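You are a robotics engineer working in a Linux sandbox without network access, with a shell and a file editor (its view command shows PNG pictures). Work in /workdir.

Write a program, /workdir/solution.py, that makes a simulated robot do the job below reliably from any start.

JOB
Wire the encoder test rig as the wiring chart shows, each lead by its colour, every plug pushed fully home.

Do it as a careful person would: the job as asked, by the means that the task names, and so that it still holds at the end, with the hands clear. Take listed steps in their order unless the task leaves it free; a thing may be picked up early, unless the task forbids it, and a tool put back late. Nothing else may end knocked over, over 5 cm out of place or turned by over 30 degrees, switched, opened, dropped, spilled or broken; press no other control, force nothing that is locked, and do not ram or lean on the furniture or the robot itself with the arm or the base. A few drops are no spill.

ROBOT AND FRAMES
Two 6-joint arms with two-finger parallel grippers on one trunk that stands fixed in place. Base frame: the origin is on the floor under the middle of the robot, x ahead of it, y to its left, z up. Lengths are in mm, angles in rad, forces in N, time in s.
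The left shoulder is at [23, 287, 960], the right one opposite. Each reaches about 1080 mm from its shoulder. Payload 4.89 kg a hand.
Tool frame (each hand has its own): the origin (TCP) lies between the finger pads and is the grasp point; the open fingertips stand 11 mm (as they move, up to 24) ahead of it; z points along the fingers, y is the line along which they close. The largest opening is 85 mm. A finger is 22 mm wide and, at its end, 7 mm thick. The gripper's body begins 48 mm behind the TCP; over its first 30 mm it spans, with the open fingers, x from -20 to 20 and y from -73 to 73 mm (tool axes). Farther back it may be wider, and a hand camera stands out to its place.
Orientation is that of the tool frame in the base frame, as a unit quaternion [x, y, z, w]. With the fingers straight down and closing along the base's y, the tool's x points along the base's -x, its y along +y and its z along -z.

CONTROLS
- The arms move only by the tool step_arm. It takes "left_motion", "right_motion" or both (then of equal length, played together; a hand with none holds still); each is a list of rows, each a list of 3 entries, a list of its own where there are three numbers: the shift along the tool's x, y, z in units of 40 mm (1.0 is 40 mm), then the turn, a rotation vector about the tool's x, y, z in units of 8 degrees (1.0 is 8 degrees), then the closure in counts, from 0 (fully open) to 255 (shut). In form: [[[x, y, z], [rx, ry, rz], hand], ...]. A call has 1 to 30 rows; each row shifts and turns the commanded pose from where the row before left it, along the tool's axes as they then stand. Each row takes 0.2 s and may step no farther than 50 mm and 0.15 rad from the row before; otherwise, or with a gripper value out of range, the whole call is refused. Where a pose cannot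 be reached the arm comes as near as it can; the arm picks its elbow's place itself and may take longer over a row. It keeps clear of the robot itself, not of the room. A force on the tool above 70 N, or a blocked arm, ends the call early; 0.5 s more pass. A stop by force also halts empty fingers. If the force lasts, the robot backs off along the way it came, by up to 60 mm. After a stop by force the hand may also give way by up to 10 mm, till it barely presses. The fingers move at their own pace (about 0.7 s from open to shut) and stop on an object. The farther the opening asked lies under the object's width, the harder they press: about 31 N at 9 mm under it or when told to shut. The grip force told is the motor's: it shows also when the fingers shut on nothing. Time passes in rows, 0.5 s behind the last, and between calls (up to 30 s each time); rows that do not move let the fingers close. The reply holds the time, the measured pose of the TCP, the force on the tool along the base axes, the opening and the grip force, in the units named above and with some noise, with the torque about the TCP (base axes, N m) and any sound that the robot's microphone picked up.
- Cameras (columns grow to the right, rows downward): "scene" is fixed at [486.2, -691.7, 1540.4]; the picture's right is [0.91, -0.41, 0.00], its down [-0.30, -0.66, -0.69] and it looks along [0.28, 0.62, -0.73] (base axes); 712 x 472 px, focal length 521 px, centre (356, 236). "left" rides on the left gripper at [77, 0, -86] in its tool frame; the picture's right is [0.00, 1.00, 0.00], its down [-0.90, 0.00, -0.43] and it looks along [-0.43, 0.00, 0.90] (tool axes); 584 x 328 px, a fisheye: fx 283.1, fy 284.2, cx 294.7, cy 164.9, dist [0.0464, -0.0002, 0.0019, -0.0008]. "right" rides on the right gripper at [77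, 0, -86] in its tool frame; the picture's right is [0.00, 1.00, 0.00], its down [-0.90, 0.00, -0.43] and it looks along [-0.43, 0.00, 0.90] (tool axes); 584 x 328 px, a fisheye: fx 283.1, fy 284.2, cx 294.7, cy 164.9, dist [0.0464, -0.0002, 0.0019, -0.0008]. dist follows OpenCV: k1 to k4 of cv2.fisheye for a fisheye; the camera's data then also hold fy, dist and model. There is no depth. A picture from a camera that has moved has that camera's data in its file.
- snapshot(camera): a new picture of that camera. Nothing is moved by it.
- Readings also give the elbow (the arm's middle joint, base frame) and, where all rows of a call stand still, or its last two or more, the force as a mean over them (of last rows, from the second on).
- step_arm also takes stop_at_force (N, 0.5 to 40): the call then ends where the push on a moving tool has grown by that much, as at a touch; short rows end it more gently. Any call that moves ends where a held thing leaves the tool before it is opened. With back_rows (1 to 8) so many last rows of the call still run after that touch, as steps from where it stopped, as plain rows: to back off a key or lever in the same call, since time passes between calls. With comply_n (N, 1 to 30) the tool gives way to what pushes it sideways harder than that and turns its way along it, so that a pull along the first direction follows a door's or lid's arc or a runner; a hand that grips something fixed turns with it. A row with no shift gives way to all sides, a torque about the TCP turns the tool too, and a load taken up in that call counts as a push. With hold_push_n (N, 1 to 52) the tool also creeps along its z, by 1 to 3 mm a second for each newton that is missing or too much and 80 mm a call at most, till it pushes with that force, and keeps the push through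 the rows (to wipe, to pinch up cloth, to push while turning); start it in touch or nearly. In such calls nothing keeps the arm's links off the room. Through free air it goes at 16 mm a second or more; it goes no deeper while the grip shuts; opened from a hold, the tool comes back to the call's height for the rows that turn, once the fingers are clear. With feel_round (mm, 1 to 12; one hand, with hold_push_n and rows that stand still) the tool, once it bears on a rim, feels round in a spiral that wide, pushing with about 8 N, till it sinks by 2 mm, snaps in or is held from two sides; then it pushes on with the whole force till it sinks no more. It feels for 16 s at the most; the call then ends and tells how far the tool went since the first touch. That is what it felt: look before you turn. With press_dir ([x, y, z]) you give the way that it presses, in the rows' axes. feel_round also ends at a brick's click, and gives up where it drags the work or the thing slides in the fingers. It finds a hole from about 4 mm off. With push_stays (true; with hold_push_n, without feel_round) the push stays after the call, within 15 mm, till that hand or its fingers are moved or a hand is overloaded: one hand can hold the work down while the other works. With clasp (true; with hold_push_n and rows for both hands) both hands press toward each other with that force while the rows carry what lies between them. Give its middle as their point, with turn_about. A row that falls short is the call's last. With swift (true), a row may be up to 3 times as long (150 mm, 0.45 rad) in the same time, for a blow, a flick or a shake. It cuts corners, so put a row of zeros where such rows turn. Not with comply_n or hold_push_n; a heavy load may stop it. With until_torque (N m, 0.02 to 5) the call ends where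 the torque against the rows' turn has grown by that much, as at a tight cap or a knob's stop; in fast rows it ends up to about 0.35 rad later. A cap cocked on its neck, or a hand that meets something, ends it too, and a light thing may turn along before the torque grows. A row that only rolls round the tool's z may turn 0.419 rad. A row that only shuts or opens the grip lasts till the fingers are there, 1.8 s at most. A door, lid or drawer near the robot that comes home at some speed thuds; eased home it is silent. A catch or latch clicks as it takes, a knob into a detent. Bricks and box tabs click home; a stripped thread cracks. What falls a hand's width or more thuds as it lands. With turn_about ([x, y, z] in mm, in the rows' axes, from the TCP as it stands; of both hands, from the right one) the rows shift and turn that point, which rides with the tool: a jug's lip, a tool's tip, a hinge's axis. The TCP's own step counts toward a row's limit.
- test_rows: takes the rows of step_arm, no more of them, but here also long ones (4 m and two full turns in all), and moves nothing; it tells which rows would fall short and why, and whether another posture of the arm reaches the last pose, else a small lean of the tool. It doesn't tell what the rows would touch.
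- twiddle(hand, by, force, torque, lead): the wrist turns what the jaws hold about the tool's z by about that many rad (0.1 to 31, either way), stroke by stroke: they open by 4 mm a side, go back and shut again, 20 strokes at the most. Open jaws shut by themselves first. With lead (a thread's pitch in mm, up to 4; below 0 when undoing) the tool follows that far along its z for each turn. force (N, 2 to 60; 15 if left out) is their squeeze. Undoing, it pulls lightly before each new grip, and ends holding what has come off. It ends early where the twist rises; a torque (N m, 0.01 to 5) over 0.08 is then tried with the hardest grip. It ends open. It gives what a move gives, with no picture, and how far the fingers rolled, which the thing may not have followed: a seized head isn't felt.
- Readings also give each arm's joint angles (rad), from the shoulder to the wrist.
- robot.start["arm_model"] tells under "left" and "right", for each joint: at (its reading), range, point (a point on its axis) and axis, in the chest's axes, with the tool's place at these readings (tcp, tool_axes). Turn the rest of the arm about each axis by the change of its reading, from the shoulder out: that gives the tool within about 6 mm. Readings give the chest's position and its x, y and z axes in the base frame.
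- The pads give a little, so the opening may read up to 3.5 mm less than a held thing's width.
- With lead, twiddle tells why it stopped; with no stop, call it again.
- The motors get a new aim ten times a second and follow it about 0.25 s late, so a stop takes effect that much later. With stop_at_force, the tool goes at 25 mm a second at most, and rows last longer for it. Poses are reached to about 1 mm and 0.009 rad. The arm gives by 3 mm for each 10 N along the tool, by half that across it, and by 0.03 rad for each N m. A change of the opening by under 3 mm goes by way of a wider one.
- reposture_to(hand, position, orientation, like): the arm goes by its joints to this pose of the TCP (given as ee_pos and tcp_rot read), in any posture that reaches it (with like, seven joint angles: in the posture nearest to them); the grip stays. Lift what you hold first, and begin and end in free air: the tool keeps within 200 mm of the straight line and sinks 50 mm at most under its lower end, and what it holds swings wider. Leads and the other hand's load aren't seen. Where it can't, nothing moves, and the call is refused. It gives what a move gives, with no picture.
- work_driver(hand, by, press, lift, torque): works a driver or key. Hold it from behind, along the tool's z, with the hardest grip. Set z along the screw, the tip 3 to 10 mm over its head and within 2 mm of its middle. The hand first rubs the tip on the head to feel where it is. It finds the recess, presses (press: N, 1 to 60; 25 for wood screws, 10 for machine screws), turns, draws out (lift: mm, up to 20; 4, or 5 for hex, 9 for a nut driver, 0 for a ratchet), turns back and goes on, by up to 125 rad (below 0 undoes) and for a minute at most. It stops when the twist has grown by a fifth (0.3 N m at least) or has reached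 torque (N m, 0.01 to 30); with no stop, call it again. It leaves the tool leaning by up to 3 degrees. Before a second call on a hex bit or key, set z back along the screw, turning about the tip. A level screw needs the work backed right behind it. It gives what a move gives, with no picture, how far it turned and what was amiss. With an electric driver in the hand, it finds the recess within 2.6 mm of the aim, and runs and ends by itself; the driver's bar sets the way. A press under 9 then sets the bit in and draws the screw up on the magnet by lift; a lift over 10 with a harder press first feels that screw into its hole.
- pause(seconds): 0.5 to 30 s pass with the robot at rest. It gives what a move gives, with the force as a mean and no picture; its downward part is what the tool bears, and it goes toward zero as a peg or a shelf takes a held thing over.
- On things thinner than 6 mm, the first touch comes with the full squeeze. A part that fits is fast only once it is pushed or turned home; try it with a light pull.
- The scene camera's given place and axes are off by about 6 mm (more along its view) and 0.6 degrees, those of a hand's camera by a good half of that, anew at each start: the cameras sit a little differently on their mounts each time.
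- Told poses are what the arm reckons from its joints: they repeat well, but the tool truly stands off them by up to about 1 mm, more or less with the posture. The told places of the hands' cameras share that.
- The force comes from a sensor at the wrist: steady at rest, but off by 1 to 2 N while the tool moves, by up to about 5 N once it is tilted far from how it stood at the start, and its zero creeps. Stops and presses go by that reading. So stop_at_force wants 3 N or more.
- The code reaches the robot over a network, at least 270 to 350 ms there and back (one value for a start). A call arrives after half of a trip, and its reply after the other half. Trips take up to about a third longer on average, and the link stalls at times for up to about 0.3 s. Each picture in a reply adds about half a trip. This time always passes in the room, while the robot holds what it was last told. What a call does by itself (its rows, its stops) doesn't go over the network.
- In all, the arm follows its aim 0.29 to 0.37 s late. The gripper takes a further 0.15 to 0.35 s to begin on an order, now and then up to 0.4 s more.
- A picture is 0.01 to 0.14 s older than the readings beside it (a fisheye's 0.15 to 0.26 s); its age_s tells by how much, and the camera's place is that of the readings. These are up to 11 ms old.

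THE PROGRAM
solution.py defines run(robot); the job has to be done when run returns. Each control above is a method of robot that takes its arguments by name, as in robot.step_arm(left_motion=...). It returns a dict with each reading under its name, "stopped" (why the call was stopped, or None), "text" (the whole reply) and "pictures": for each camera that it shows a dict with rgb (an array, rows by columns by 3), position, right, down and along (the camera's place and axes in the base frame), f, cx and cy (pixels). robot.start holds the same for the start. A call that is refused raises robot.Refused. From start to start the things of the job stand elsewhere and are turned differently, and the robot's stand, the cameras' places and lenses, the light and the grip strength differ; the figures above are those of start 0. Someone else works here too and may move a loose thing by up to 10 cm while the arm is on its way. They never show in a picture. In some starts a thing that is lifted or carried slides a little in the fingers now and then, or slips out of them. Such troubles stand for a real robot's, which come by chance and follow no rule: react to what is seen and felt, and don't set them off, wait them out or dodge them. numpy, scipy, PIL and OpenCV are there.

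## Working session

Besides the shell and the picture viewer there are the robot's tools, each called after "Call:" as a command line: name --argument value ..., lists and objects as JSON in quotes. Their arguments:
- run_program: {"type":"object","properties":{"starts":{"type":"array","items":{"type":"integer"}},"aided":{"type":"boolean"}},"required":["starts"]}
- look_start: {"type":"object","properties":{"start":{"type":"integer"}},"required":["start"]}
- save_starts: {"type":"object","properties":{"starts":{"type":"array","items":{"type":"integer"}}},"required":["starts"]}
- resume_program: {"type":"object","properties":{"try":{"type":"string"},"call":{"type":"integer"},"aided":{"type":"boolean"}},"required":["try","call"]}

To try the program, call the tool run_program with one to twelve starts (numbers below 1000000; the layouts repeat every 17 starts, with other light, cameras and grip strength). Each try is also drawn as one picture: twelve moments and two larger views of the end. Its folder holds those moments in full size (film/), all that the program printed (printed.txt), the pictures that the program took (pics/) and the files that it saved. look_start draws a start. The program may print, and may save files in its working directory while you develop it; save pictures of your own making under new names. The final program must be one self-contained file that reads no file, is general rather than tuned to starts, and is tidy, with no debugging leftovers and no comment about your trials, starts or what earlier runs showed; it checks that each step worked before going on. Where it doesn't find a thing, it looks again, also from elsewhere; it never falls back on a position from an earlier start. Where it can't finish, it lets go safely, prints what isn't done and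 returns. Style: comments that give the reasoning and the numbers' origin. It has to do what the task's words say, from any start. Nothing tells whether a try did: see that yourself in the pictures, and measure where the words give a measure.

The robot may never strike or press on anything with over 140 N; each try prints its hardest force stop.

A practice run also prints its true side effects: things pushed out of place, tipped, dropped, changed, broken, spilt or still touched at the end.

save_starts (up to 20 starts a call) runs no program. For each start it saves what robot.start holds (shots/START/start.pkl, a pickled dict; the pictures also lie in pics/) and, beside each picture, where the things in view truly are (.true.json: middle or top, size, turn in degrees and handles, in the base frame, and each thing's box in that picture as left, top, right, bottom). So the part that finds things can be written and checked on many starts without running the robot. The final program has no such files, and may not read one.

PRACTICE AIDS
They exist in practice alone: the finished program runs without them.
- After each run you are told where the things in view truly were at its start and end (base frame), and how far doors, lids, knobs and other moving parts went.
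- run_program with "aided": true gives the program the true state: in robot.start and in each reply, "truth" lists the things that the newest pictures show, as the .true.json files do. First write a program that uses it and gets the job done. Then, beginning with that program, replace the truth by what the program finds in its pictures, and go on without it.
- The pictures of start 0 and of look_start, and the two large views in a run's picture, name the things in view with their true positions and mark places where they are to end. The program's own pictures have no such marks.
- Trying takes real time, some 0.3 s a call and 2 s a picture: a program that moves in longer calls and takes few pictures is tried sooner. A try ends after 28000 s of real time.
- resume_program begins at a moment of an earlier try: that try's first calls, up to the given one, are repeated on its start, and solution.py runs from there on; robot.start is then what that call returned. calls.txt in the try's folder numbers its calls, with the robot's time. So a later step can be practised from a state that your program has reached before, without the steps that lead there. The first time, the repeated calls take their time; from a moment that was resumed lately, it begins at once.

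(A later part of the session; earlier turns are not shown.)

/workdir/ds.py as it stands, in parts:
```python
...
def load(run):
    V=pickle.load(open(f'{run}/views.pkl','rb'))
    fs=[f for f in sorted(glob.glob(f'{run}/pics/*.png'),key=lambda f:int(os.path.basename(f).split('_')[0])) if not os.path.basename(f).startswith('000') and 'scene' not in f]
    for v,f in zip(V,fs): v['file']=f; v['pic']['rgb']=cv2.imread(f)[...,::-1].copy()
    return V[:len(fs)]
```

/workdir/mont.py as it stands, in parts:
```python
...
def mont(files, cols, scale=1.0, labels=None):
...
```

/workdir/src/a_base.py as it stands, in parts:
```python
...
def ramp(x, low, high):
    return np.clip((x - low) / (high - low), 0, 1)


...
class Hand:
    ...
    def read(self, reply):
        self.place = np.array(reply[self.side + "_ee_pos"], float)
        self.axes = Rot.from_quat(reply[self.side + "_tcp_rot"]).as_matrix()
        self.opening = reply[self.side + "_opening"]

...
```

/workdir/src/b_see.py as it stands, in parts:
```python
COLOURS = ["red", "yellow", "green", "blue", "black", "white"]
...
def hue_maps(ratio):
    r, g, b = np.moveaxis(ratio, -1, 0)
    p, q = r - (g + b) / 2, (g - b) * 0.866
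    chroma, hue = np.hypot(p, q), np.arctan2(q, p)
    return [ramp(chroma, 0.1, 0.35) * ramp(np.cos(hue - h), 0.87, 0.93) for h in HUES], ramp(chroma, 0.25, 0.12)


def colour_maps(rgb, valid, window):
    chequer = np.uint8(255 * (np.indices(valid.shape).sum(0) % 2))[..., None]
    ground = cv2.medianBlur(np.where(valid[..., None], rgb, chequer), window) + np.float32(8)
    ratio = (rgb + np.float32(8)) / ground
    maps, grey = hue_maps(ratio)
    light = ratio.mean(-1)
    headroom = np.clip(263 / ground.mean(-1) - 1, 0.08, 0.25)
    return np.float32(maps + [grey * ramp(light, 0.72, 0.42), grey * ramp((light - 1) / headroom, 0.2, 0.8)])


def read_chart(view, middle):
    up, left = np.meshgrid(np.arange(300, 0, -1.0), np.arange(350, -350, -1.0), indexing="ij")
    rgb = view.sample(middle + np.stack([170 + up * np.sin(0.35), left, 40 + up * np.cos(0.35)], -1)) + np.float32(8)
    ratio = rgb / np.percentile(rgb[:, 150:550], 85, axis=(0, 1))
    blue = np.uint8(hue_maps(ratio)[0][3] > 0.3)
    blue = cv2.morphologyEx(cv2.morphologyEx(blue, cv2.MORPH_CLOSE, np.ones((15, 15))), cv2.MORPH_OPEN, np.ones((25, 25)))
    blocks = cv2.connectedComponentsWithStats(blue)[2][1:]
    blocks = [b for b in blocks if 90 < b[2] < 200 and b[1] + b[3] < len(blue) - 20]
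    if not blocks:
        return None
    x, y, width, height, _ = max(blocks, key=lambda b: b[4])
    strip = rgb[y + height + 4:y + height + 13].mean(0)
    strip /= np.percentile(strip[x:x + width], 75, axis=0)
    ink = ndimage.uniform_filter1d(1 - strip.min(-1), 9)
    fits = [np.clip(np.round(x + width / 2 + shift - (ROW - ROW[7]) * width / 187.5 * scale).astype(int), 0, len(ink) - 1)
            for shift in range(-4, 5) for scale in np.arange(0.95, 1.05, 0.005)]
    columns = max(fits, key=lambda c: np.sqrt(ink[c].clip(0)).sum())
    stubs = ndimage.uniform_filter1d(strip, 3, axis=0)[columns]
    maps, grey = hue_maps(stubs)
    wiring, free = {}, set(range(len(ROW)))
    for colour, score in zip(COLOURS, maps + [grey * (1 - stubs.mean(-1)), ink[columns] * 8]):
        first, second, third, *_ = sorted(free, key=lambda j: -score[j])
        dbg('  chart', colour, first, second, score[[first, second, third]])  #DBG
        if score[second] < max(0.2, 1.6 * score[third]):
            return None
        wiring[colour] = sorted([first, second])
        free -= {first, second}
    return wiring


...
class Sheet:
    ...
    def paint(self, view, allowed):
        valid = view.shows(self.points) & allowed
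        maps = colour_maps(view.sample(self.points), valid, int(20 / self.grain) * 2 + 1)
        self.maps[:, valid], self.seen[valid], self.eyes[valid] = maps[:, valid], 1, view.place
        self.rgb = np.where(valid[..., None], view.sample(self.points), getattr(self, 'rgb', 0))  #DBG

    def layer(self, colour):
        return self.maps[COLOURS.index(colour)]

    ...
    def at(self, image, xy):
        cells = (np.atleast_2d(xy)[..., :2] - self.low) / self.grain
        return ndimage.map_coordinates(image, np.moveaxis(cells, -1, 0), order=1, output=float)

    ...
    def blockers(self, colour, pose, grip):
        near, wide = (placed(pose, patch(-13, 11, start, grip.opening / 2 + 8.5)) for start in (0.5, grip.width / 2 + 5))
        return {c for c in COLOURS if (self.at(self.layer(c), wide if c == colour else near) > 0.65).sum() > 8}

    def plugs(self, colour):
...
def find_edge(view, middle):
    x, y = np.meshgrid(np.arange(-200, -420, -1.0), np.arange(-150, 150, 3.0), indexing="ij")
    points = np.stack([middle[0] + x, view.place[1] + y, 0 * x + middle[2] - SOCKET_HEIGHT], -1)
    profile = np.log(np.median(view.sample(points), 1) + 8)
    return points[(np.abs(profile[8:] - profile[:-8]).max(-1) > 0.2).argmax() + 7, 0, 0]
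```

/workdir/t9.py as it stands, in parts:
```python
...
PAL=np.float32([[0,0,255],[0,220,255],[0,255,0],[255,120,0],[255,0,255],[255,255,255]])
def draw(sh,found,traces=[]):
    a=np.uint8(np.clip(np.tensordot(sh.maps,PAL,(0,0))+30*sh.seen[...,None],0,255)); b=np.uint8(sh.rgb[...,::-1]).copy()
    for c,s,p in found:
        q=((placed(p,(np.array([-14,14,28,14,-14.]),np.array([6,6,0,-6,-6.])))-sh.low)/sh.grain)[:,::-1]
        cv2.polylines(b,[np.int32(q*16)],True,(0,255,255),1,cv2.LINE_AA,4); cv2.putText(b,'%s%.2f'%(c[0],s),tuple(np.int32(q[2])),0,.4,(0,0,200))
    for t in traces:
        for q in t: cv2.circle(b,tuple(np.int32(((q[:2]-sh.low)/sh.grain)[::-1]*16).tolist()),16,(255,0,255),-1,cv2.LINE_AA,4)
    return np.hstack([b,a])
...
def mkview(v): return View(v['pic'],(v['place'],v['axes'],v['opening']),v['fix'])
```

```bash
cd /workdir && cat src/c_job.py
```

```text
Grip = namedtuple("Grip", "tilt opening width")
TO_INSERT = Grip(TILT, 17.5, 12.0)
BY_BODY = Grip(0.0, 17.5, 12.0)
BY_CABLE = Grip(0.0, 11.0, 4.0)
STRIP = 205.0
OUTLINE = np.array([[-45.0, -30, -14, 0, 14, 28], [0] * 6])


class Plug:
    def __init__(self, sheet, colour, pose):
        self.colour, self.pose, self.y = colour, pose, pose[1]
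        self.cable = sheet.trace(colour, pose)
        self.blockers = sheet.blockers(colour, pose, TO_INSERT)
        self.free = not self.blockers
        path = ndimage.zoom(np.vstack([pose, self.cable])[:, :2], (5, 1), order=1)
        own = sheet.at(sheet.layer(colour), path)
        cover = {c: sheet.at(sheet.layer(c), path) - own for c in COLOURS}
        self.under = {c: int(np.argmax(v > 0.35) / 5) for c, v in cover.items() if v.max() > 0.35}


class Job:
    def __init__(self, robot):
        self.hands = [Hand(robot, "left"), Hand(robot, "right")]
        self.active = None
        self.wiring = None
        self.seated = set()
        self.tries = Counter()
        self.spoilt = []

    # ---- Moving about

    def rest(self, hand):
        legs = [(np.r_[hand.place[:2], max(hand.place[2], 900)], None),
                (np.array([520.0, hand.sign * 450, 1000]), hand_axes(0, 0))]
        hand.travel(legs, rest=0)

    def approach(self, hand, place, axes, opening):
        if self.active is not hand:
            self.rest(self.hands[hand is self.hands[0]])
            self.active = hand
        clear = self.table + 115
        if hand.place[2] < clear - 10:
            hand.go(np.r_[hand.place[:2], clear], rest=0)
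        legs = [(np.r_[place[:2], clear], axes)] if place[2] < clear else []
        hand.travel(legs + [(np.array(place, float), axes)], opening=opening, rest=2)

    def hands_for(self, y):
        favour = 50 * self.active.sign if self.active else 0
        return self.hands if y + favour > 0 else self.hands[::-1]

    def depth(self, point):
        return self.middle[0] - point[0]

    def socket_y(self, j):
        return self.middle[1] + ROW[j]

    def clears_boxes(self, pose, grip):
        corners = [(x, y, z) for s in (1, -1) for x, y, z in
                   [(11, s * 18, 24), (-11, s * 18, 24), (-16, s * 40, -25), (16, s * 62, -52), (-16, s * 62, -52),
                    (100, s * 30, -66)]]
        points = self.grip_place(pose, grip, self.table) + np.array(corners) @ hand_axes(pose[2], grip.tilt).T
        return np.all((points[:, 0] < self.middle[0] - 6) | (points[:, 2] > self.table + BOX_HEIGHT + 12))

    @staticmethod
    def grip_place(pose, grip, table):
        back = (tip_drop(grip.tilt) - 6) * np.tan(grip.tilt) + 3
        return np.r_[pose[:2], table + tip_drop(grip.tilt)] - back * heading(pose[2])

    # ---- Surveying

    def survey(self):
        views = []
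        for x, y, tilt in [(600, 200, 0.35), (560, 230, 0.55), (680, 200, 0.25)]:
            for hand in self.hands:
                hand.go(np.array([x, hand.sign * y, 1000.0]), hand_axes(0, tilt), opening=85, rest=2)
                views.append(hand.look())
            self.middle = find_row(views)
            if self.middle is not None:
                break
        else:
            return "the instruments were not found"
        self.table = self.middle[2] - SOCKET_HEIGHT
        self.sheet = None
        for hand in self.hands:
            if not any(self.gauge(hand, n) for n in range(3)):
                return "the %s camera could not be matched to the sockets" % hand.side
            self.middle, self.table = hand.sockets.mean(0), hand.table
            for back, aside, tilt in [(90, 30, 1.0), (120, 0, 0.9), (70, 60, 1.1)]:
                if self.wiring is None:
                    dbg_tag('chart')  #DBG
                    self.approach(hand, self.middle + [-back, hand.sign * aside, 230], hand_axes(0, tilt), 85)
                    self.wiring = read_chart(hand.look(), self.middle)
            self.overview(self.middle[1] + hand.sign * 200, hand)
        return None if self.wiring else "the wiring chart could not be read"

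    def gauge(self, hand, attempt):
        dbg_tag('cal')  #DBG
        centre = self.middle + [0, hand.sign * (130 + 20 * attempt), 0]
        views = []
        for offset, yaw, tilt in [((-150, 0, 130), 0, 0.3), ((-70, 80, 85), 0, TILT), ((-70, -80, 85), 0, TILT),
                                  ((-70, 0, 85), 0.7, TILT), ((-70, 0, 85), -0.7, TILT), ((-90, 0, 85), 0, 0.7),
                                  ((-80, 0, 85), 0, -0.1)]:
            self.approach(hand, centre + offset, hand_axes(yaw, tilt), 85)
            views.append(hand.look())
        sheet = Sheet(centre[:2] - [130, 150], centre[:2] + [-5, 150], self.table + 4, 1.0)
        for view in views[::-1]:
            sheet.paint(view, True)
        room = ndimage.distance_transform_edt((sheet.maps.max(0) < 0.65) & (sheet.seen > 0))
        spots = [centre + [-d, y, 0] for d in (35, 60, 90) for y in range(-100, 101, 10)]
        spot = max(spots, key=lambda p: min(sheet.at(room, p)[0], 28) - np.linalg.norm(p - centre) / 40)
        self.approach(hand, spot + 25 * UP, hand_axes(), 13)
        touched = not hand.go(spot - 20 * UP, step=3, stop_at_force=4)
        touch = hand.place - tip_drop(TILT) * UP
        hand.go(hand.place + 20 * UP, rest=2)
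        dbg_tag('gap')  #DBG
        state = calibrate(views, hand.look(), self.middle, touch) if touched else None
        if state is None or abs(touch[2] - self.table) > 6 - 3.5 * (self.sheet is not None) + attempt:
            return False
        hand.fix, hand.sockets, hand.table = state[:6], row_points(state[6:]), touch[2]
        return True

    def overview(self, y, hand=None, offset=(-130, 0, 275), tilt=-0.12):
        hand = hand or self.hands_for(y)[0]
        dbg_tag('top')  #DBG
        self.approach(hand, np.array([self.middle[0], y, self.table]) + offset, hand_axes(0, tilt), 85)
        view = hand.look()
        if self.sheet is None:
            self.edge = find_edge(view, self.middle)
            dbg('edge', self.middle[0] - self.edge)  #DBG
            self.sheet = Sheet((self.edge + 5, self.middle[1] - 540), self.middle[:2] + [-6, 540], self.table + 6, 1.0)
        aside = np.abs(self.sheet.points[..., 1] - y)
        self.sheet.paint(view, (aside < 300) | ((aside < 380) & (self.sheet.seen == 0)))
        self.viewed = y

    def loose_plugs(self):
        leads = {}
        for colour, sockets in self.wiring.items():
            wanted = len(set(sockets) - self.seated)
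            poses = [p for _, p in self.sheet.plugs(colour) if abs(p[1] - self.middle[1]) < 450 and not any(
                self.depth(p) < 35 and abs(p[1] - self.socket_y(j)) < 30 for j in self.seated & set(sockets))] if wanted else []
            leads[colour] = sorted((Plug(self.sheet, colour, p) for p in poses[:wanted]), key=lambda p: -p.y)
            for plug in leads[colour]:
                plug.free &= not self.is_spoilt(plug.pose)
        dbg_map(self, sum(leads.values(), []))  #DBG
        return {c: plugs for c, plugs in leads.items() if set(self.wiring[c]) - self.seated}

    def is_spoilt(self, pose):
        return any(np.linalg.norm(pose[:2] - p[:2]) < 9 for p in self.spoilt)

    def search(self, colour):
        y = np.mean([self.socket_y(j) for j in self.wiring[colour]])
        n = self.tries["search", colour] = self.tries["search", colour] + 1
        dbg('SEARCH', colour, n)  #DBG
        if n % 3 == 1:
            self.overview(y, offset=(-30, 0, 190), tilt=0)
        else:
            for aside in ((-250, 250, 0) if n % 3 == 2 else (330, 110, -110, -330)):
                self.overview(self.middle[1] + aside, offset=(-130 - 15 * (n % 2), 0, 250))

    # ---- Planning

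    def first_end(self, colour, plugs):
        free = [j for j in self.wiring[colour] if j not in self.seated]
        if len(plugs) == 1:
            return plugs[0], min(free, key=lambda j: abs(self.socket_y(j) - plugs[0].y))
        options = []
        for plug, other, j, side in zip(plugs, plugs[::-1], free, (1, -1)):
            aside = side * (self.socket_y(j) - other.y)
            if aside > 40 and np.hypot(aside, self.depth(other.pose) - 37) < 280:
                options.append((abs(aside - 130) + 300 * (not plug.free), j, plug))
        return min(options)[:0:-1] if options else None

    def stepping(self, colour, plugs):
        ys = [self.socket_y(j) for j in self.wiring[colour]]
        return (plugs[0], ys[1] + 125) if sum(ys) > plugs[0].y + plugs[1].y else (plugs[1], ys[0] - 125)

    def in_front(self, plugs):
        return any(self.depth(p.pose) < 178 for p in plugs)

    def hinders(self, colour, plugs, other, others):
        if not self.in_front(others) or self.tries["draw", other] >= 5:
            return False
        high, low = (self.socket_y(j) for j in self.wiring[colour])
        points = np.vstack([np.vstack([placed(p.pose, OUTLINE[:, :5]), p.cable[:, :2]]) for p in others])
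        inside = (points[:, 1] > low - 20) & (points[:, 1] < high + 20)
        return (np.any(inside & (self.middle[0] - points[:, 0] < 192 - 0.29 * (high - low)))
                or any(other in p.under or other in p.blockers for p in plugs))

    def next_lead(self, leads):
        started = [c for c in leads if set(self.wiring[c]) & self.seated]
        hindered = {(a, b) for a, b in itertools.permutations(leads, 2) if self.hinders(a, leads[a], b, leads[b])}
        drawing = {c: 1 + 0.6 * any(p.under for p in leads[c]) for c in leads}
        awkward, way = Counter(), {}
        for a, plugs in leads.items():
            way[a] = abs(np.mean([p.y for p in plugs]) - np.mean([self.socket_y(j) for j in self.wiring[a]]))
            for b in set(leads) - {a}:
                awkward[a, b] += 2 * any(b in p.blockers or p.under.get(b, 99) < 10 for p in plugs) * (not self.in_front(leads[b]))
                if len(plugs) == 2 and way[a] > 100:
                    plug, y = self.stepping(a, plugs)
                    awkward[a, b] += 0.7 * any(min(y, plug.y) - 30 < p.y < max(y, plug.y) + 30 for p in leads[b])

        def cost(order):
            pairs = list(itertools.combinations(order, 2))
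            return (sum(drawing[b] for b in {b for a, b in pairs if (a, b) in hindered})
                    + sum(awkward[pair] for pair in pairs)
                    + sum(n * (10 * (c in started) + 0.3 * (c == self.current) - way[c] / 2000 - 3 * (self.tries["fail", c] // 4))
                          for n, c in enumerate(order)))

        order = min(itertools.permutations(leads), key=cost)
        dbg('  order', order, round(cost(order), 2), sorted(hindered))  #DBG
        return order[0], [b for b in order if (order[0], b) in hindered]

    def work_on(self, colour, obstacles, leads):
        everything = sum(leads.values(), [])
        for plug in everything:
            if plug.pose[0] < self.edge + 35 and self.tries["rescue", plug.colour] < 3:
                self.tries["rescue", plug.colour] += 1
                return self.shift(plug, leads, plug.y)
        if obstacles:
            other = min(obstacles, key=lambda c: sum(b in p.under for p in leads[c] for b in obstacles))
            return self.draw_back(max(leads[other], key=lambda p: p.pose[0]), leads)
        plugs = leads[colour]
        wired = {c for c, js in self.wiring.items() if set(js) & self.seated} - {colour}
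        for plug in plugs:
            if wired & set(plug.under) and self.in_front([plug]) and self.tries["draw", colour] < 6:
                return self.draw_back(plug, leads)
        choice = self.first_end(colour, plugs)
        if choice is None:
            plug, y = self.stepping(colour, plugs)
            return self.shift(plug, leads, y)
        plug, j = choice
        if plug.free and self.clears_boxes(plug.pose, TO_INSERT):
            place = self.grip_place(plug.pose, TO_INSERT, self.table)
            for hand in self.hands_for((plug.y + self.socket_y(j)) / 2):
                if hand.reaches([(place + 90 * UP, hand_axes(plug.pose[2])), (place, None),
                                 (hand.sockets[j] + [-15, 0, 20], hand_axes())]):
                    return self.connect(hand, plug, j)
        return self.shift(plug, leads, plug.y + np.clip(self.socket_y(j) - plug.y, -50, 50), stay=True)

    # ---- Moving leads on the bench

    def crowding(self, colour):
        room = ndimage.distance_transform_edt(self.sheet.others(colour) < 0.6)
        return lambda pose: (26 - self.sheet.at(room, np.maximum(placed(pose, OUTLINE), self.sheet.low))).clip(0) @ [0.3, 0.6, 1, 1, 1, 0.4]

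    def pinches(self, plug):
        own = self.sheet.at(self.sheet.layer(plug.colour), plug.cable)
        return [k for k, pose in enumerate(plug.cable)
                if 4 <= k < len(own) - 2 and own[k - 2:k + 3].min() > 0.4 and pose[0] > self.edge + 18
                and abs(wrap(plug.cable[k + 2, 2] - plug.cable[k - 2, 2])) < 0.8
                and not self.is_spoilt(pose) and self.clears_boxes(self.easy(pose), BY_CABLE)
                and not self.sheet.blockers(plug.colour, pose, BY_CABLE)]

    @staticmethod
    def easy(pose, turn=0.0):
        return np.r_[pose[:2], wrap(2 * pose[2] + turn) / 2 - turn / 2]

    def draw_back(self, plug, leads):
        colour = plug.colour
        self.tries["draw", colour] += 1
        plugs, pinches = leads[colour], self.pinches(plug)
        if not pinches:
            return self.shift(plug, leads, plug.y, pinching=False)
        best = 29 if len(plugs) == 2 else max([3, *plug.under.values()]) + 4
        k = min(pinches, key=lambda k: abs(k - best))
        moved = plugs if k >= 20 else [plug]
        distance = max(STRIP - self.depth(plug.pose), 25)
        for other in plugs:
            distance = min(distance, (other.pose[0] - self.edge - 45) / (1 if other in moved else 0.35))
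        distance = max(distance, 15)
        crowding = self.crowding(colour)
        towards = np.sign(np.mean([self.socket_y(j) for j in self.wiring[colour]]) - np.mean([p.y for p in plugs]))
        ys = np.concatenate([p.cable[:, 1] for p in moved])

        def in_wake(aside):
            return [p for c in leads if c != colour for p in leads[c] if p.pose[0] < plug.pose[0]
                    and ys.min() + min(aside, 0) - 12 < p.y < ys.max() + max(aside, 0) + 12]

        aside = min(np.linspace(-0.5, 0.5, 11) * distance, key=lambda a: (
            sum(crowding(p.pose + [-distance, 0.8 * a, 0]) for p in moved) + 25 * len(in_wake(a)) - 0.15 * towards * a
            + 100 * any(abs(p.y + a - self.middle[1]) > max(380, abs(p.y - self.middle[1])) for p in moved)))
        allowed = min([distance] + [max(p.pose[0] - self.edge - 25, 20) for p in in_wake(aside)])
        dbg('DRAW', colour, plug.pose, 'k', k, 'by', distance, aside, allowed)  #DBG
        pose = self.easy(plug.cable[k])
        return self.transfer(colour, pose, BY_CABLE, pose + np.array([-distance, aside, 0]) * allowed / distance, 11)

    def shift(self, plug, leads, y, stay=False, pinching=True):
        colour = plug.colour
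        ends = [p.pose[:2] for p in leads[colour] if p is not plug]
        anchor = [(self.middle[0] - 14, self.socket_y(j)) for j in self.wiring[colour] if j in self.seated]
        partner = np.array((ends + anchor + [plug.pose[:2]])[0])
        if plug.free and self.clears_boxes(self.easy(plug.pose), BY_BODY):
            grip, held = BY_BODY, plug.pose
        else:
            pinches = self.pinches(plug) if pinching else []
            if not pinches:
                self.spoilt.clear()
                return self.nudge(plug)
            if pinches[0] > 12 and self.in_front([plug]):
                return self.draw_back(plug, leads)
            grip, held = BY_CABLE, plug.cable[pinches[0]]
        crowding = self.crowding(colour)
        wish = np.array([self.middle[0] - (np.clip(self.depth(plug.pose), 110, STRIP) if stay else STRIP - 5), y])
        side = np.sign(plug.y - partner[1])

        def pose_at(d, y):
            return np.array([self.middle[0] - d, y, np.clip((y - partner[1]) / 400, -0.7, 0.7)])

        def cost(pose):
            span = np.linalg.norm(pose[:2] - partner)
            return (crowding(pose) + 0.1 * abs(pose[0] - wish[0]) + 0.25 * abs(pose[1] - wish[1])
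                    + max(0, span - (255 if anchor else 400)) * 3 + max(0, 45 - side * (pose[1] - partner[1]))
                    + max(0, abs(pose[1] - self.middle[1]) - 380) * 3
                    + 40 * (stay and np.linalg.norm(pose[:2] - plug.pose[:2]) < 20))

        target = min((pose_at(d, y + dy) for d in range(90, 226, 15) for dy in range(-100, 101, 10)), key=cost)
        turn = wrap(target[2] - plug.pose[2])
        start = self.easy(held, turn)
        goal = np.r_[placed(np.r_[target[:2], turn], held[:2] - plug.pose[:2]), start[2] + turn]
        dbg('SHIFT', colour, plug.pose, 'to', target, 'wish', wish, grip, 'cost', cost(target))  #DBG
        return self.transfer(colour, start, grip, goal, 28, reverse=abs(wrap(start[2] - held[2])) > 1)

    def nudge(self, plug):
        dbg('NUDGE', plug.colour)  #DBG
        return False

    def transfer(self, colour, start, grip, goal, lift, reverse=False):
        place, target = (self.grip_place(p, grip, self.table) for p in (start, goal))
        for hand in self.hands_for((start[1] + goal[1]) / 2):
            if hand.reaches([(place + 90 * UP, hand_axes(start[2], 0)), (place, None), (target, hand_axes(goal[2], 0))]):
                break
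        else:
            self.spoilt.append(start)
            return False
        if self.grasp(hand, colour, start, grip, reverse) is None:
            return False
        level = hand.place[2]
        target[2] = level
        axes = hand_axes(goal[2], 0)
        hand.travel([(hand.place + lift * UP, None), (target + lift * UP, axes)], step=10, rest=0, stop_at_force=10)
        hand.go(np.r_[hand.place[:2], level + 0.5], step=4, rest=0, stop_at_force=4)
        self.release(hand, grip)
        self.spoilt.clear()
        return True

    def grasp(self, hand, colour, pose, grip, reverse=False):
        dbg_tag('near ' + colour)  #DBG
        self.approach(hand, self.grip_place(pose, grip, hand.table) + 68 * UP, hand_axes(pose[2], grip.tilt), grip.opening)
        sheet = Sheet(pose[:2] - 60, pose[:2] + 60, hand.table + grip.width / 2, 0.5)
        sheet.paint(hand.look(), (sheet.points[..., 0] < self.middle[0] - 4) & (sheet.points[..., 0] > self.edge + 4))
        flip = np.array([0, 0, np.pi * reverse])
        score, found = sheet.fit_cable(colour, pose) if grip is BY_CABLE else sheet.fit_plug(colour, pose + flip)
        found[2] = pose[2] + wrap(2 * (found[2] - pose[2])) / 2
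        blockers = sheet.blockers(colour, found, grip)
        dbg('  near', round(score, 2), found - pose, blockers)  #DBG
        if score < (0.4 if grip is BY_CABLE else 0.72) or np.linalg.norm(found[:2] - pose[:2]) > 15 or blockers:
            self.spoilt.append(pose)
            return None
        place = self.grip_place(found, grip, hand.table)
        hand.go(place + 22 * UP, hand_axes(found[2], grip.tilt))
        hand.travel([(place + 17 * UP, hand_axes(found[2], grip.tilt)), (place - 4 * UP, None)], step=3, stop_at_force=4)
        dbg('  touch', round(hand.place[2] - place[2], 2))  #DBG
        if hand.place[2] - place[2] < 1.5:
            hand.go(hand.place + 0.5 * UP, opening=0, rest=3)
            if grip.width - 3.2 < hand.opening < grip.width + 1.2:
                return hand.axes.T @ (np.r_[found[:2], hand.place[2] - 0.3 - tip_drop(grip.tilt) + 6] - hand.place) * [1, 0, 1]
        dbg('  BADGRIP', hand.opening)  #DBG
        self.spoilt.append(pose)
        self.release(hand, grip)
        return None

    def release(self, hand, grip):
        hand.grip(grip.opening + 1)
        hand.go(hand.place + 30 * UP, step=15, rest=0)

    # ---- Plugging in

    def connect(self, hand, plug, j):
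        dbg('CONNECT', plug.colour, SOCKETS[j], hand.side, plug.pose)  #DBG
        held = self.grasp(hand, plug.colour, plug.pose, TO_INSERT)
        if held is None:
            return False
        self.spoilt.clear()
        origin, origin_axes = hand.place, hand.axes
        mouth = hand.sockets[j] - 28 * FORWARD - hand_axes() @ held
        clear = np.array([max(origin[0], self.middle[0] - 160), origin[1], origin[2] + 40])
        arrived = hand.travel([(origin + 15 * UP, None), (clear, None), (mouth + [-28, 0, 28], hand_axes()),
                               (mouth - 6 * FORWARD, None)], step=12, rest=2, stop_at_force=10)
        if arrived and hand.opening > 10 and self.insert(hand, j, mouth):
            self.seated.add(j)
            self.release(hand, TO_INSERT)
            return True
        dbg('  FAILED', arrived, hand.opening)  #DBG
        if hand.opening > 10:
            hand.travel([(hand.place + [-25, 0, 20], None), (clear, origin_axes), (origin + 15 * UP, None)],
                        step=12, rest=0, stop_at_force=10)
            hand.go(np.r_[hand.place[:2], origin[2]], step=4, rest=0, stop_at_force=4)
        self.release(hand, TO_INSERT)
        return False

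    def insert(self, hand, j, mouth):
        dbg_tag('mouth')  #DBG
        view = hand.look()
        rings = [(s, find_ring(view, s, 4)) for s in hand.sockets if abs(s[1] - mouth[1]) < 125]
        errors = [ring[1] - s[1] for s, ring in rings if ring is not None]
        dbg('  rings', np.array(errors))  #DBG
        mouth = mouth + [0, np.median(errors) if errors else 0, 0]
        for dy, dz in [(0, 0), (0, 2), (0, -2), (1.8, 1), (-1.8, 1), (1.8, -1), (-1.8, -1), (0, 4)]:
            aim = mouth + [0, dy, dz]
            hand.go(aim - 4 * FORWARD, hand_axes(), step=6)
            hand.travel([(aim - 2.5 * FORWARD, hand_axes()), (aim + 24 * FORWARD, None)], step=3, stop_at_force=13)
            snapped = "snap" in hand.heard
            dbg('  depth', hand.place - mouth, snapped)  #DBG
            if hand.opening < 10:
                return False
            if hand.place[0] - mouth[0] > 4 or snapped:
                snapped |= self.push_home(hand)
                dbg('  depth2', hand.place - mouth, snapped)  #DBG
                if snapped or hand.place[0] - mouth[0] > 12:
                    return True
            hand.go(np.r_[mouth[0] - 4, hand.place[1:]], step=6, rest=0)
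        return False

    @staticmethod
    def push_home(hand):
        hand.go(hand.place + 14 * FORWARD, step=2, stop_at_force=15)
        return "snap" in hand.heard

    def inspect(self):
        good = True
        colours = {j: c for c, js in self.wiring.items() for j in js}
        for group in ([0, 1, 2], [3, 4, 5, 6], [7, 8, 9], [10, 11, 12, 13])[::self.active.sign]:
            y = np.mean([self.socket_y(j) for j in group])
            hand = self.hands_for(y)[0]
            dbg_tag('check')  #DBG
            self.approach(hand, np.array([self.middle[0] - 12, y, self.table + 135]), hand_axes(0, 0), 85)
            view = hand.look()
            sheet = Sheet((self.middle[0] - 90, y - 110), (self.middle[0], y + 110), hand.table + SOCKET_HEIGHT, 0.5)
            sheet.paint(view, sheet.points[..., 0] < self.middle[0] - 15)
            for j in self.seated.intersection(group):
                score, pose = sheet.fit_plug(colours[j], (hand.sockets[j][0] - 15, hand.sockets[j][1], 0))
                proud = hand.sockets[j][0] - 15 - pose[0]
                dbg('  check', SOCKETS[j], colours[j], round(score, 2), 'proud', round(proud, 2), 'aside', round(pose[1] - hand.sockets[j][1], 2), round(np.degrees(pose[2])))  #DBG
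        return good

    # ---- The whole job

    def wire(self):
        self.current = None
        for _ in range(60):
            leads = self.loose_plugs()
            lost = [c for c, plugs in leads.items() if len(plugs) < len(set(self.wiring[c]) - self.seated)
                    and self.tries["search", c] < 3]
            if lost:
                self.search(lost[0])
                continue
            leads = {c: plugs for c, plugs in leads.items() if plugs and self.tries["fail", c] < 12}
            if not leads:
                if self.inspect():
                    return
                continue
            self.current, obstacles = self.next_lead(leads)
            ys = [p.y for p in leads[self.current]] + [self.socket_y(j) for j in self.wiring[self.current]]
            centre = (min(ys) + max(ys)) / 2
            if abs(centre - self.viewed) < 110:
                if not self.work_on(self.current, obstacles, leads):
                    self.tries["fail", self.current] += 1
                if not set(self.wiring[self.current]) - self.seated:
                    centre = (centre + self.viewed) / 2
            self.overview(centre)

    def finish(self):
        for hand in self.hands:
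            self.rest(hand)


def run(robot):
    job = Job(robot)
    trouble = job.survey()
    if not trouble:
        job.wire()
        missing = ["%s in %s" % (c, SOCKETS[j]) for c, js in job.wiring.items() for j in js if j not in job.seated]
        trouble = missing and "these plugs are not home: " + ", ".join(missing)
    job.finish()
    print("Not done: " + trouble if trouble else "All twelve plugs are home.")
```

```bash
cd /workdir && cat t9.py t11.py && cat ds.py mont.py && ls runs | tail -20 && ls runs/010_start* | head -30; nproc; free -g
```

```text
import ds,glob,numpy as np,pickle,time,sys
from mont import mont
def dbg(*a): pass
exec(open('src/a_base.py').read()); exec(open('src/b_see.py').read())
np.set_printoptions(suppress=True,precision=2,linewidth=200)
PAL=np.float32([[0,0,255],[0,220,255],[0,255,0],[255,120,0],[255,0,255],[255,255,255]])
def draw(sh,found,traces=[]):
    a=np.uint8(np.clip(np.tensordot(sh.maps,PAL,(0,0))+30*sh.seen[...,None],0,255)); b=np.uint8(sh.rgb[...,::-1]).copy()
    for c,s,p in found:
        q=((placed(p,(np.array([-14,14,28,14,-14.]),np.array([6,6,0,-6,-6.])))-sh.low)/sh.grain)[:,::-1]
        cv2.polylines(b,[np.int32(q*16)],True,(0,255,255),1,cv2.LINE_AA,4); cv2.putText(b,'%s%.2f'%(c[0],s),tuple(np.int32(q[2])),0,.4,(0,0,200))
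    for t in traces:
        for q in t: cv2.circle(b,tuple(np.int32(((q[:2]-sh.low)/sh.grain)[::-1]*16).tolist()),16,(255,0,255),-1,cv2.LINE_AA,4)
    return np.hstack([b,a])
def tp(v):
    out=[]
    for t in v['truth'] or []:
        if 'plug' in t['name']:
            yaw=wrap(np.radians(t['yaw']+90)); out.append((t['name'].split()[0],np.r_[t['centre'][:2]-3*heading(yaw)[:2],yaw],t['centre'][2]))
    return out
def mkview(v): return View(v['pic'],(v['place'],v['axes'],v['opening']),v['fix'])
# offline: first planning decisions on the recorded top views
from t9 import *
import t9, itertools
from collections import Counter, namedtuple
G=t9.__dict__
def dbg(*a): print('   ',*a)
G['dbg']=dbg; G['dbg_tag']=lambda t:None; G['dbg_map']=lambda j,p: print('   ',[(q.colour,q.blockers,q.under) for q in p if q.blockers or q.under])
exec(open('src/c_job.py').read(),G)
ims=[]
for r in sorted(glob.glob('runs/010*')):
    V=ds.load(r); t=[v for v in V if v['tag']=='top'][:4]; M=t[0]['sockets'].mean(0)
    print(r[-4:]); t0=time.time()
    j=G['Job'].__new__(G['Job']); j.middle=M; j.table=t[0]['table']; j.seated=set(); j.tries=Counter(); j.spoilt=[]; j.current=None; j.active=None
    j.wiring={'red': [0, 2], 'yellow': [1, 5], 'green': [7, 11], 'blue': [8, 12], 'black': [4, 6], 'white': [9, 13]}
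    j.edge=find_edge(mkview(t[1]),M); j.sheet=Sheet((j.edge+5,M[1]-540),M[:2]+[-6,540],746,1.)
    for v in (t[0],t[2],t[1],t[3]): j.sheet.paint(mkview(v),np.abs(j.sheet.points[...,1]-v['place'][1])<260)
    leads=j.loose_plugs()
    c,o=j.next_lead(leads)
    j.transfer=lambda *a,**k: print('    transfer',a)
    j.hands=[type('H',(),dict(reaches=lambda s,l:True,sockets=t[0]['sockets']))()]*2
    j.connect=lambda h,p,s: print('    connect',p.colour,s)
    j.work_on(c,o,leads); print('    t',round(time.time()-t0,1),M[0]-j.edge)
    P=sum(leads.values(),[])
    ims.append(draw(j.sheet,[(p.colour,0,p.pose) for p in P],[p.cable for p in P])[:,50:1030])
cv2.imwrite('v/a.png',mont(ims,2,1))
import pickle,glob,cv2,numpy as np,os
def load(run):
    V=pickle.load(open(f'{run}/views.pkl','rb'))
    fs=[f for f in sorted(glob.glob(f'{run}/pics/*.png'),key=lambda f:int(os.path.basename(f).split('_')[0])) if not os.path.basename(f).startswith('000') and 'scene' not in f]
    for v,f in zip(V,fs): v['file']=f; v['pic']['rgb']=cv2.imread(f)[...,::-1].copy()
    return V[:len(fs)]
import cv2, numpy as np, sys
def mont(files, cols, scale=1.0, labels=None):
    ims=[cv2.imread(f) if isinstance(f,str) else f for f in files]
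    ims=[cv2.resize(i,None,fx=scale,fy=scale,interpolation=cv2.INTER_CUBIC if scale>1 else cv2.INTER_AREA) for i in ims]
    h=max(i.shape[0] for i in ims); w=max(i.shape[1] for i in ims)
    rows=(len(ims)+cols-1)//cols
    o=np.zeros((rows*h,cols*w,3),np.uint8)
    for k,i in enumerate(ims):
        r,c=divmod(k,cols); o[r*h:r*h+i.shape[0],c*w:c*w+i.shape[1]]=i
        cv2.putText(o,str(labels[k] if labels else k),(c*w+4,r*h+18),0,0.6,(0,0,255),2)
    return o
if __name__=='__main__':
    out,cols,scale=sys.argv[1],int(sys.argv[2]),float(sys.argv[3])
    import os
    cv2.imwrite(out,mont(sys.argv[4:],cols,scale,[os.path.basename(f)[:-4] for f in sys.argv[4:]]))
004_start0
005_start0
006_start0
007_start0
007_start1
007_start3
007_start5
008_start14
008_start15
008_start6
008_start7
009_start15
010_start1702
010_start1704
010_start1708
010_start1709
010_start1710
010_start1712
010_start1713
010_start1716
runs/010_start1702:
calls.txt
film
film.png
log.txt
pics
printed.txt
solution.py
views.pkl

runs/010_start1704:
calls.txt
film
film.png
log.txt
pics
printed.txt
solution.py
views.pkl

runs/010_start1708:
calls.txt
film
film.png
log.txt
pics
printed.txt
solution.py
views.pkl

2
               total        used        free      shared  buff/cache   available
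Mem:               3           0           3           0           0           3
Swap:              0           0           0
```

```bash
cd /workdir && python3 - <<'E'
import re
s=open('src/b_see.py').read()
old=s[s.index('def colour_maps'):s.index('def read_chart')]
new='''def colour_maps(rgb, valid, grain):
    chequer = np.uint8(255 * (np.indices(valid.shape).sum(0) % 2))[..., None]
    rim = np.ones((int(2 / grain) * 2 + 1,) * 2)
    bare = valid
    for window in (30, 20):
        ground = cv2.medianBlur(np.where(bare[..., None], rgb, chequer), int(window / grain) * 2 + 1) + np.float32(8)
        ratio = (rgb + np.float32(8)) / ground
        maps, grey = hue_maps(ratio)
        light = ratio.mean(-1)
        black = grey * ramp(light, 0.72, 0.42)
        bare = valid & (cv2.dilate(np.max(maps + [black], 0), rim) < 0.6)
    white = grey * ramp((light - 1) / np.clip(263 / ground.mean(-1) - 1, 0.08, 0.25), 0.2, 0.8)
    return np.float32(maps + [black, white])


'''
s=s.replace(old,new).replace("valid, int(20 / self.grain) * 2 + 1)","valid, self.grain)")
open('src/b_see.py','w').write(s)
E
python3 t11.py 2>&1 | grep -v "order\|transfer\|DRAW\|SHIFT"
```

```text
1702
    [('red', set(), {'yellow': 23, 'green': 24}), ('green', {'black'}, {}), ('white', set(), {'blue': 28}), ('white', set(), {'blue': 15})]
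    t 1.6 284.0
1704
    [('red', {'green'}, {'yellow': 3, 'green': 4}), ('green', {'black'}, {}), ('black', {'white'}, {})]
    t 1.4 284.0
1708
    [('red', {'black'}, {}), ('green', {'black'}, {'red': 28, 'yellow': 28, 'black': 29})]
    t 1.3 284.0
1709
    [('green', {'black'}, {})]
    connect red 0
    t 1.3 283.0
1710
    [('green', {'black'}, {}), ('green', {'black'}, {'black': 18})]
    t 1.5 284.0
1712
    [('green', {'black'}, {}), ('green', {'black'}, {}), ('black', set(), {'green': 24}), ('white', {'black'}, {})]
    t 1.7 284.0
1713
    [('green', {'black'}, {}), ('green', {'black'}, {}), ('white', {'black'}, {'black': 15})]
    connect red 0
    t 1.4 283.0
1716
    [('red', set(), {'green': 32, 'black': 31}), ('red', set(), {'yellow': 11, 'green': 11, 'black': 10}), ('green', {'black'}, {'red': 30}), ('black', set(), {'green': 32}), ('black', set(), {'green': 34})]
    connect white 13
    t 1.4 284.0
```

View /workdir/v/a.png

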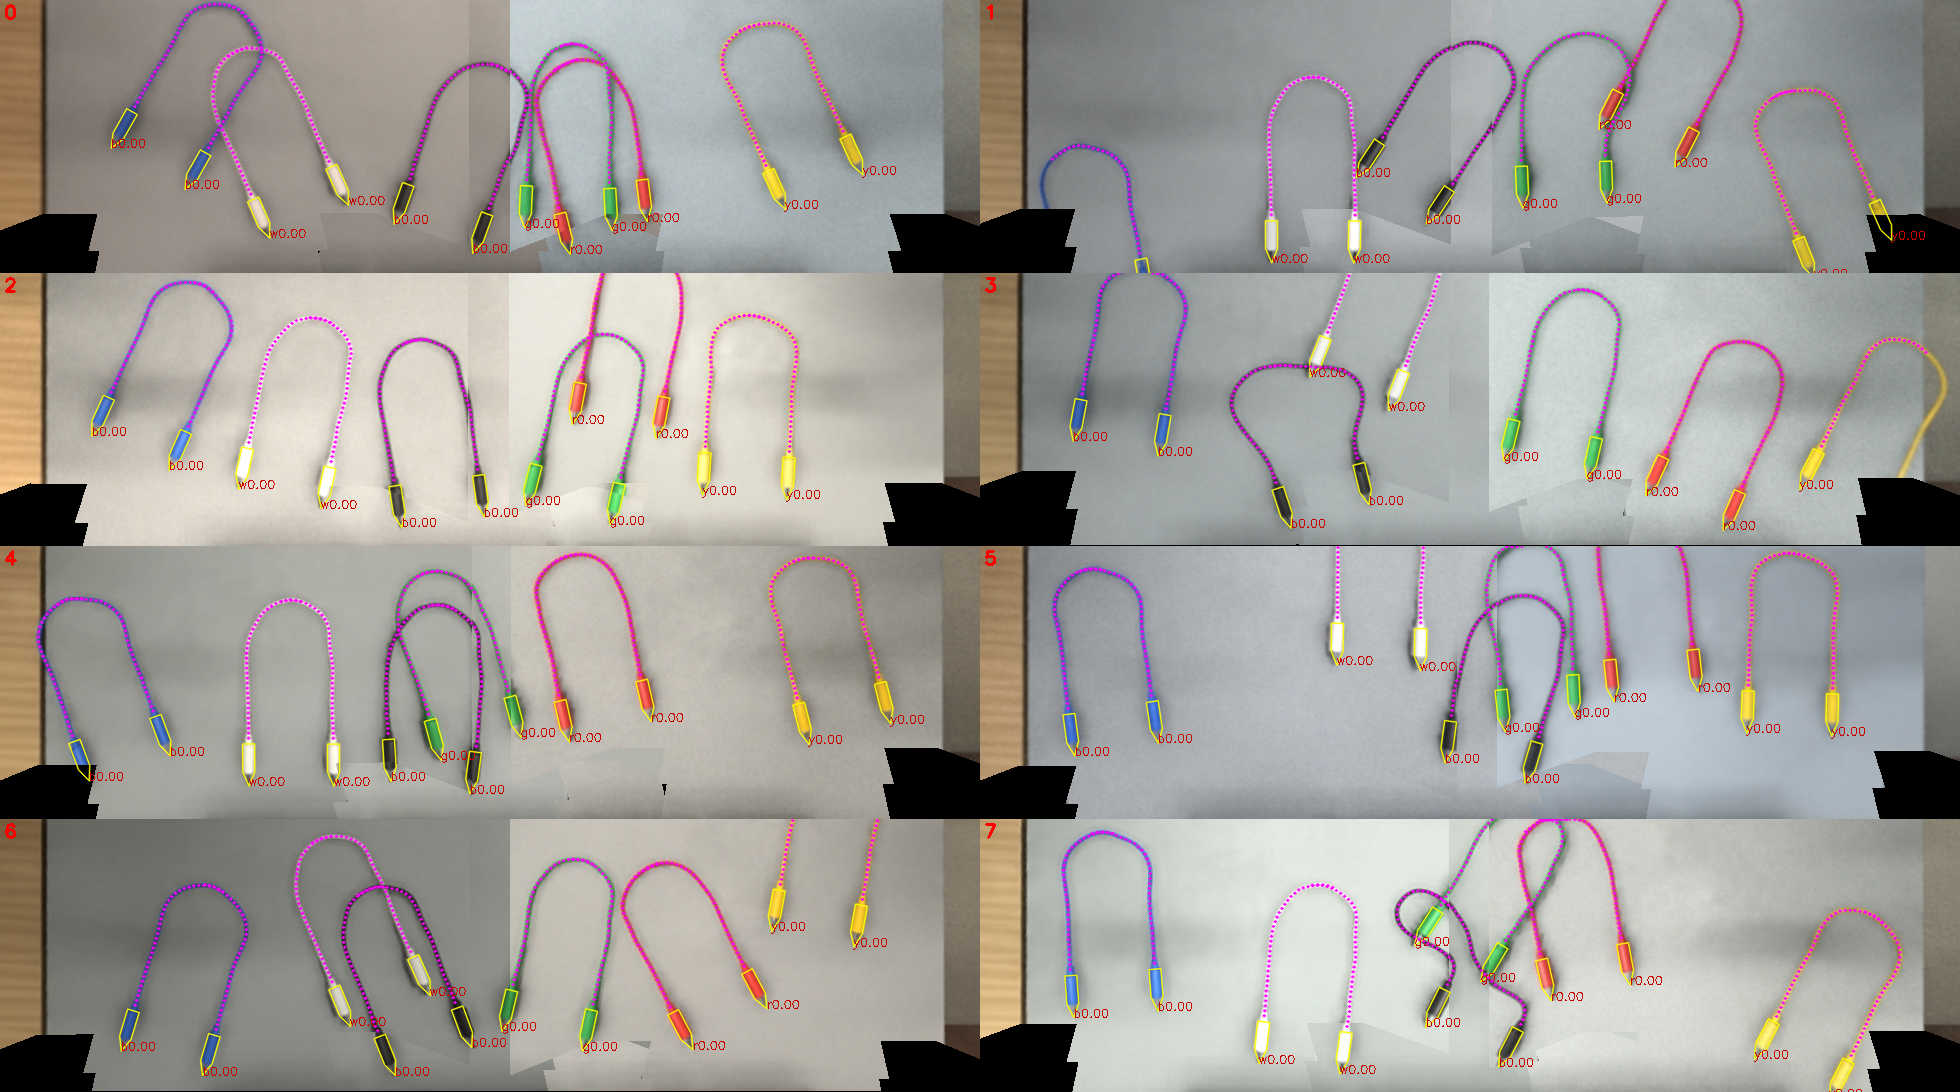

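```bash
cd /workdir && python3 - <<'E'
s=open('src/b_see.py').read()
s=s.replace('''        self.rgb = np.where''','''        red, _, green, _, black, _ = rims = [self.spread(m, 2) > 0.5 for m in self.maps]
        hued = np.any(rims[:4], 0)
        self.sure = dict(zip(COLOURS, self.maps > 0.65))
        for colour, false in (("yellow", red & green), ("black", hued), ("white", hued | black)):
            self.sure[colour] &= ~false
        self.rgb = np.where''')
s=s.replace('''    def layer(self, colour):''','''    def spread(self, image, reach):
        return ndimage.maximum_filter(image, int(reach / self.grain) * 2 + 1)

    def layer(self, colour):''')
s=s.replace("(self.at(self.layer(c), wide if c == colour else near) > 0.65).sum() > 8","self.at(self.sure[c], wide if c == colour else near).sum() > 8")
open('src/b_see.py','w').write(s)
s=open('src/c_job.py').read()
s=s.replace("cover = {c: sheet.at(sheet.layer(c), path) - own for c in COLOURS}","cover = {c: (sheet.at(sheet.layer(c), path) - own) * sheet.at(sheet.spread(sheet.sure[c], 7), path) for c in COLOURS}")
open('src/c_job.py','w').write(s)
E
python3 t11.py 2>&1 | cut -c1-260
```

```text
1702
    [('red', set(), {'yellow': 23, 'green': 24}), ('green', {'black'}, {}), ('white', set(), {'blue': 28}), ('white', set(), {'blue': 15})]
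      order ('white', 'green', 'red', 'black', 'yellow', 'blue') 3.21 [('black', 'green'), ('black', 'red'), ('blue', 'black'), ('blue', 'white'), ('green', 'black'), ('green', 'white'), ('red', 'green'), ('red', 'yellow'), ('white', 'black'), ('white', 'blue'
    DRAW black [737.38 -45.59  -0.35] k 29 by 152.5569637809723 30.511392756194468 152.5569637809723
    transfer ('black', array([584.92, -13.42,   0.77]), Grip(tilt=0.0, opening=11.0, width=4.0), array([432.36,  17.09,   0.77]), 11)
    t 1.9 284.0
1704
    [('red', {'green'}, {'yellow': 3, 'green': 4}), ('green', {'black'}, {}), ('black', {'white'}, {})]
      order ('white', 'green', 'red', 'black', 'blue', 'yellow') 1.43 [('black', 'green'), ('black', 'white'), ('blue', 'black'), ('blue', 'white'), ('green', 'black'), ('green', 'white'), ('red', 'green'), ('red', 'yellow'), ('white', 'black'), ('yellow', 'gr
    DRAW black [ 761.84 -116.98   -0.58] k 29 by 113.52406596931144 56.76203298465572 113.52406596931144
    transfer ('black', array([620.04, -52.95,   0.53]), Grip(tilt=0.0, opening=11.0, width=4.0), array([506.51,   3.81,   0.53]), 11)
    t 1.7 284.0
1708
    [('green', {'black'}, {'red': 28, 'yellow': 28})]
      order ('white', 'red', 'green', 'black', 'yellow', 'blue') 2.25 [('black', 'green'), ('black', 'red'), ('blue', 'black'), ('blue', 'white'), ('green', 'black'), ('green', 'red'), ('green', 'white'), ('green', 'yellow'), ('red', 'yellow'), ('white', 'blac
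    DRAW black [ 786.54 -181.79    0.16] k 29 by 152.25970745253323 30.451941490506655 152.25970745253323
    transfer ('black', array([ 631.16, -175.83,   -0.94]), Grip(tilt=0.0, opening=11.0, width=4.0), array([ 478.9 , -145.38,   -0.94]), 11)
    t 1.7 284.0
1709
    []
      order ('red', 'white', 'green', 'yellow', 'black', 'blue') 0.25 [('black', 'green'), ('blue', 'black'), ('green', 'black'), ('white', 'black'), ('yellow', 'green'), ('yellow', 'red')]
    connect red 0
    t 1.7 283.0
1710
    [('green', {'black'}, {'black': 18})]
      order ('white', 'green', 'red', 'black', 'yellow', 'blue') 1.37 [('black', 'green'), ('black', 'red'), ('blue', 'black'), ('blue', 'green'), ('blue', 'white'), ('green', 'black'), ('green', 'white'), ('red', 'yellow'), ('white', 'black'), ('yellow', 'red
    DRAW black [780.1   -3.98  -0.14] k 29 by 145.4470501945965 -29.089410038919294 145.4470501945965
    transfer ('black', array([624.94, -21.53,   0.94]), Grip(tilt=0.0, opening=11.0, width=4.0), array([479.5 , -50.62,   0.94]), 11)
    t 1.8 284.0
1712
    [('green', {'black'}, {}), ('black', set(), {'green': 24}), ('white', {'black'}, {})]
      order ('black', 'white', 'green', 'yellow', 'red', 'blue') 0.58 [('black', 'green'), ('green', 'black'), ('red', 'yellow'), ('white', 'black'), ('yellow', 'black'), ('yellow', 'green')]
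    DRAW green [718.22  93.19   0.1 ] k 25 by 83.30870214394656 8.330870214394663 83.30870214394656
    transfer ('green', array([575.41,  83.99,  -0.34]), Grip(tilt=0.0, opening=11.0, width=4.0), array([492.1 ,  92.33,  -0.34]), 11)
    t 2.1 284.0
1713
    [('green', {'black'}, {}), ('white', {'black'}, {'black': 15})]
      order ('red', 'white', 'green', 'black', 'blue', 'yellow') 1.5 [('black', 'green'), ('blue', 'black'), ('blue', 'white'), ('green', 'black'), ('green', 'white'), ('white', 'black'), ('white', 'blue'), ('yellow', 'green'), ('yellow', 'red')]
    connect red 0
    t 1.7 283.0
1716
    [('red', set(), {'green': 32}), ('red', set(), {'yellow': 11, 'green': 11}), ('green', {'black'}, {'red': 30}), ('black', set(), {'green': 32}), ('black', set(), {'green': 34})]
      order ('white', 'red', 'black', 'green', 'yellow', 'blue') 2.12 [('black', 'green'), ('black', 'red'), ('blue', 'white'), ('green', 'black'), ('green', 'red'), ('green', 'white'), ('red', 'green'), ('red', 'yellow'), ('yellow', 'black'), ('yellow', 'red'
    connect white 13
    t 1.6 284.0
```

```bash
cd /workdir && cat > t12.py <<'E'
from t9 import *
ims=[]
for r,c in [('1702','green'),('1704','green'),('1704','black'),('1704','red'),('1708','green'),('1713','green'),('1712','white')]:
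    V=ds.load('runs/010_start'+r); t=[v for v in V if v['tag']=='top'][:4]; M=t[0]['sockets'].mean(0)
    edge=find_edge(mkview(t[1]),M); sh=Sheet((edge+5,M[1]-540),M[:2]+[-6,540],746,1.)
    for v in (t[0],t[2],t[1],t[3]): sh.paint(mkview(v),np.abs(sh.points[...,1]-v['place'][1])<260)
    for s,p in sh.plugs(c)[:2]:
        i,j=(p[:2]-sh.low).astype(int); sl=np.s_[max(i-30,0):i+30,j-25:j+25]
        d=draw(sh,[]); w=sh.seen.shape[1]
        sure=np.uint8(np.clip(np.tensordot(np.float32([sh.sure[k] for k in COLOURS]),PAL,(0,0)),0,255))
        ims.append(cv2.resize(np.hstack([d[:,:w][sl],d[:,w:][sl],sure[sl]]),None,fx=3,fy=3,interpolation=0))
cv2.imwrite('v/a.png',mont(ims,4,1))
E
python3 t12.py
```

```text
(no output)
```

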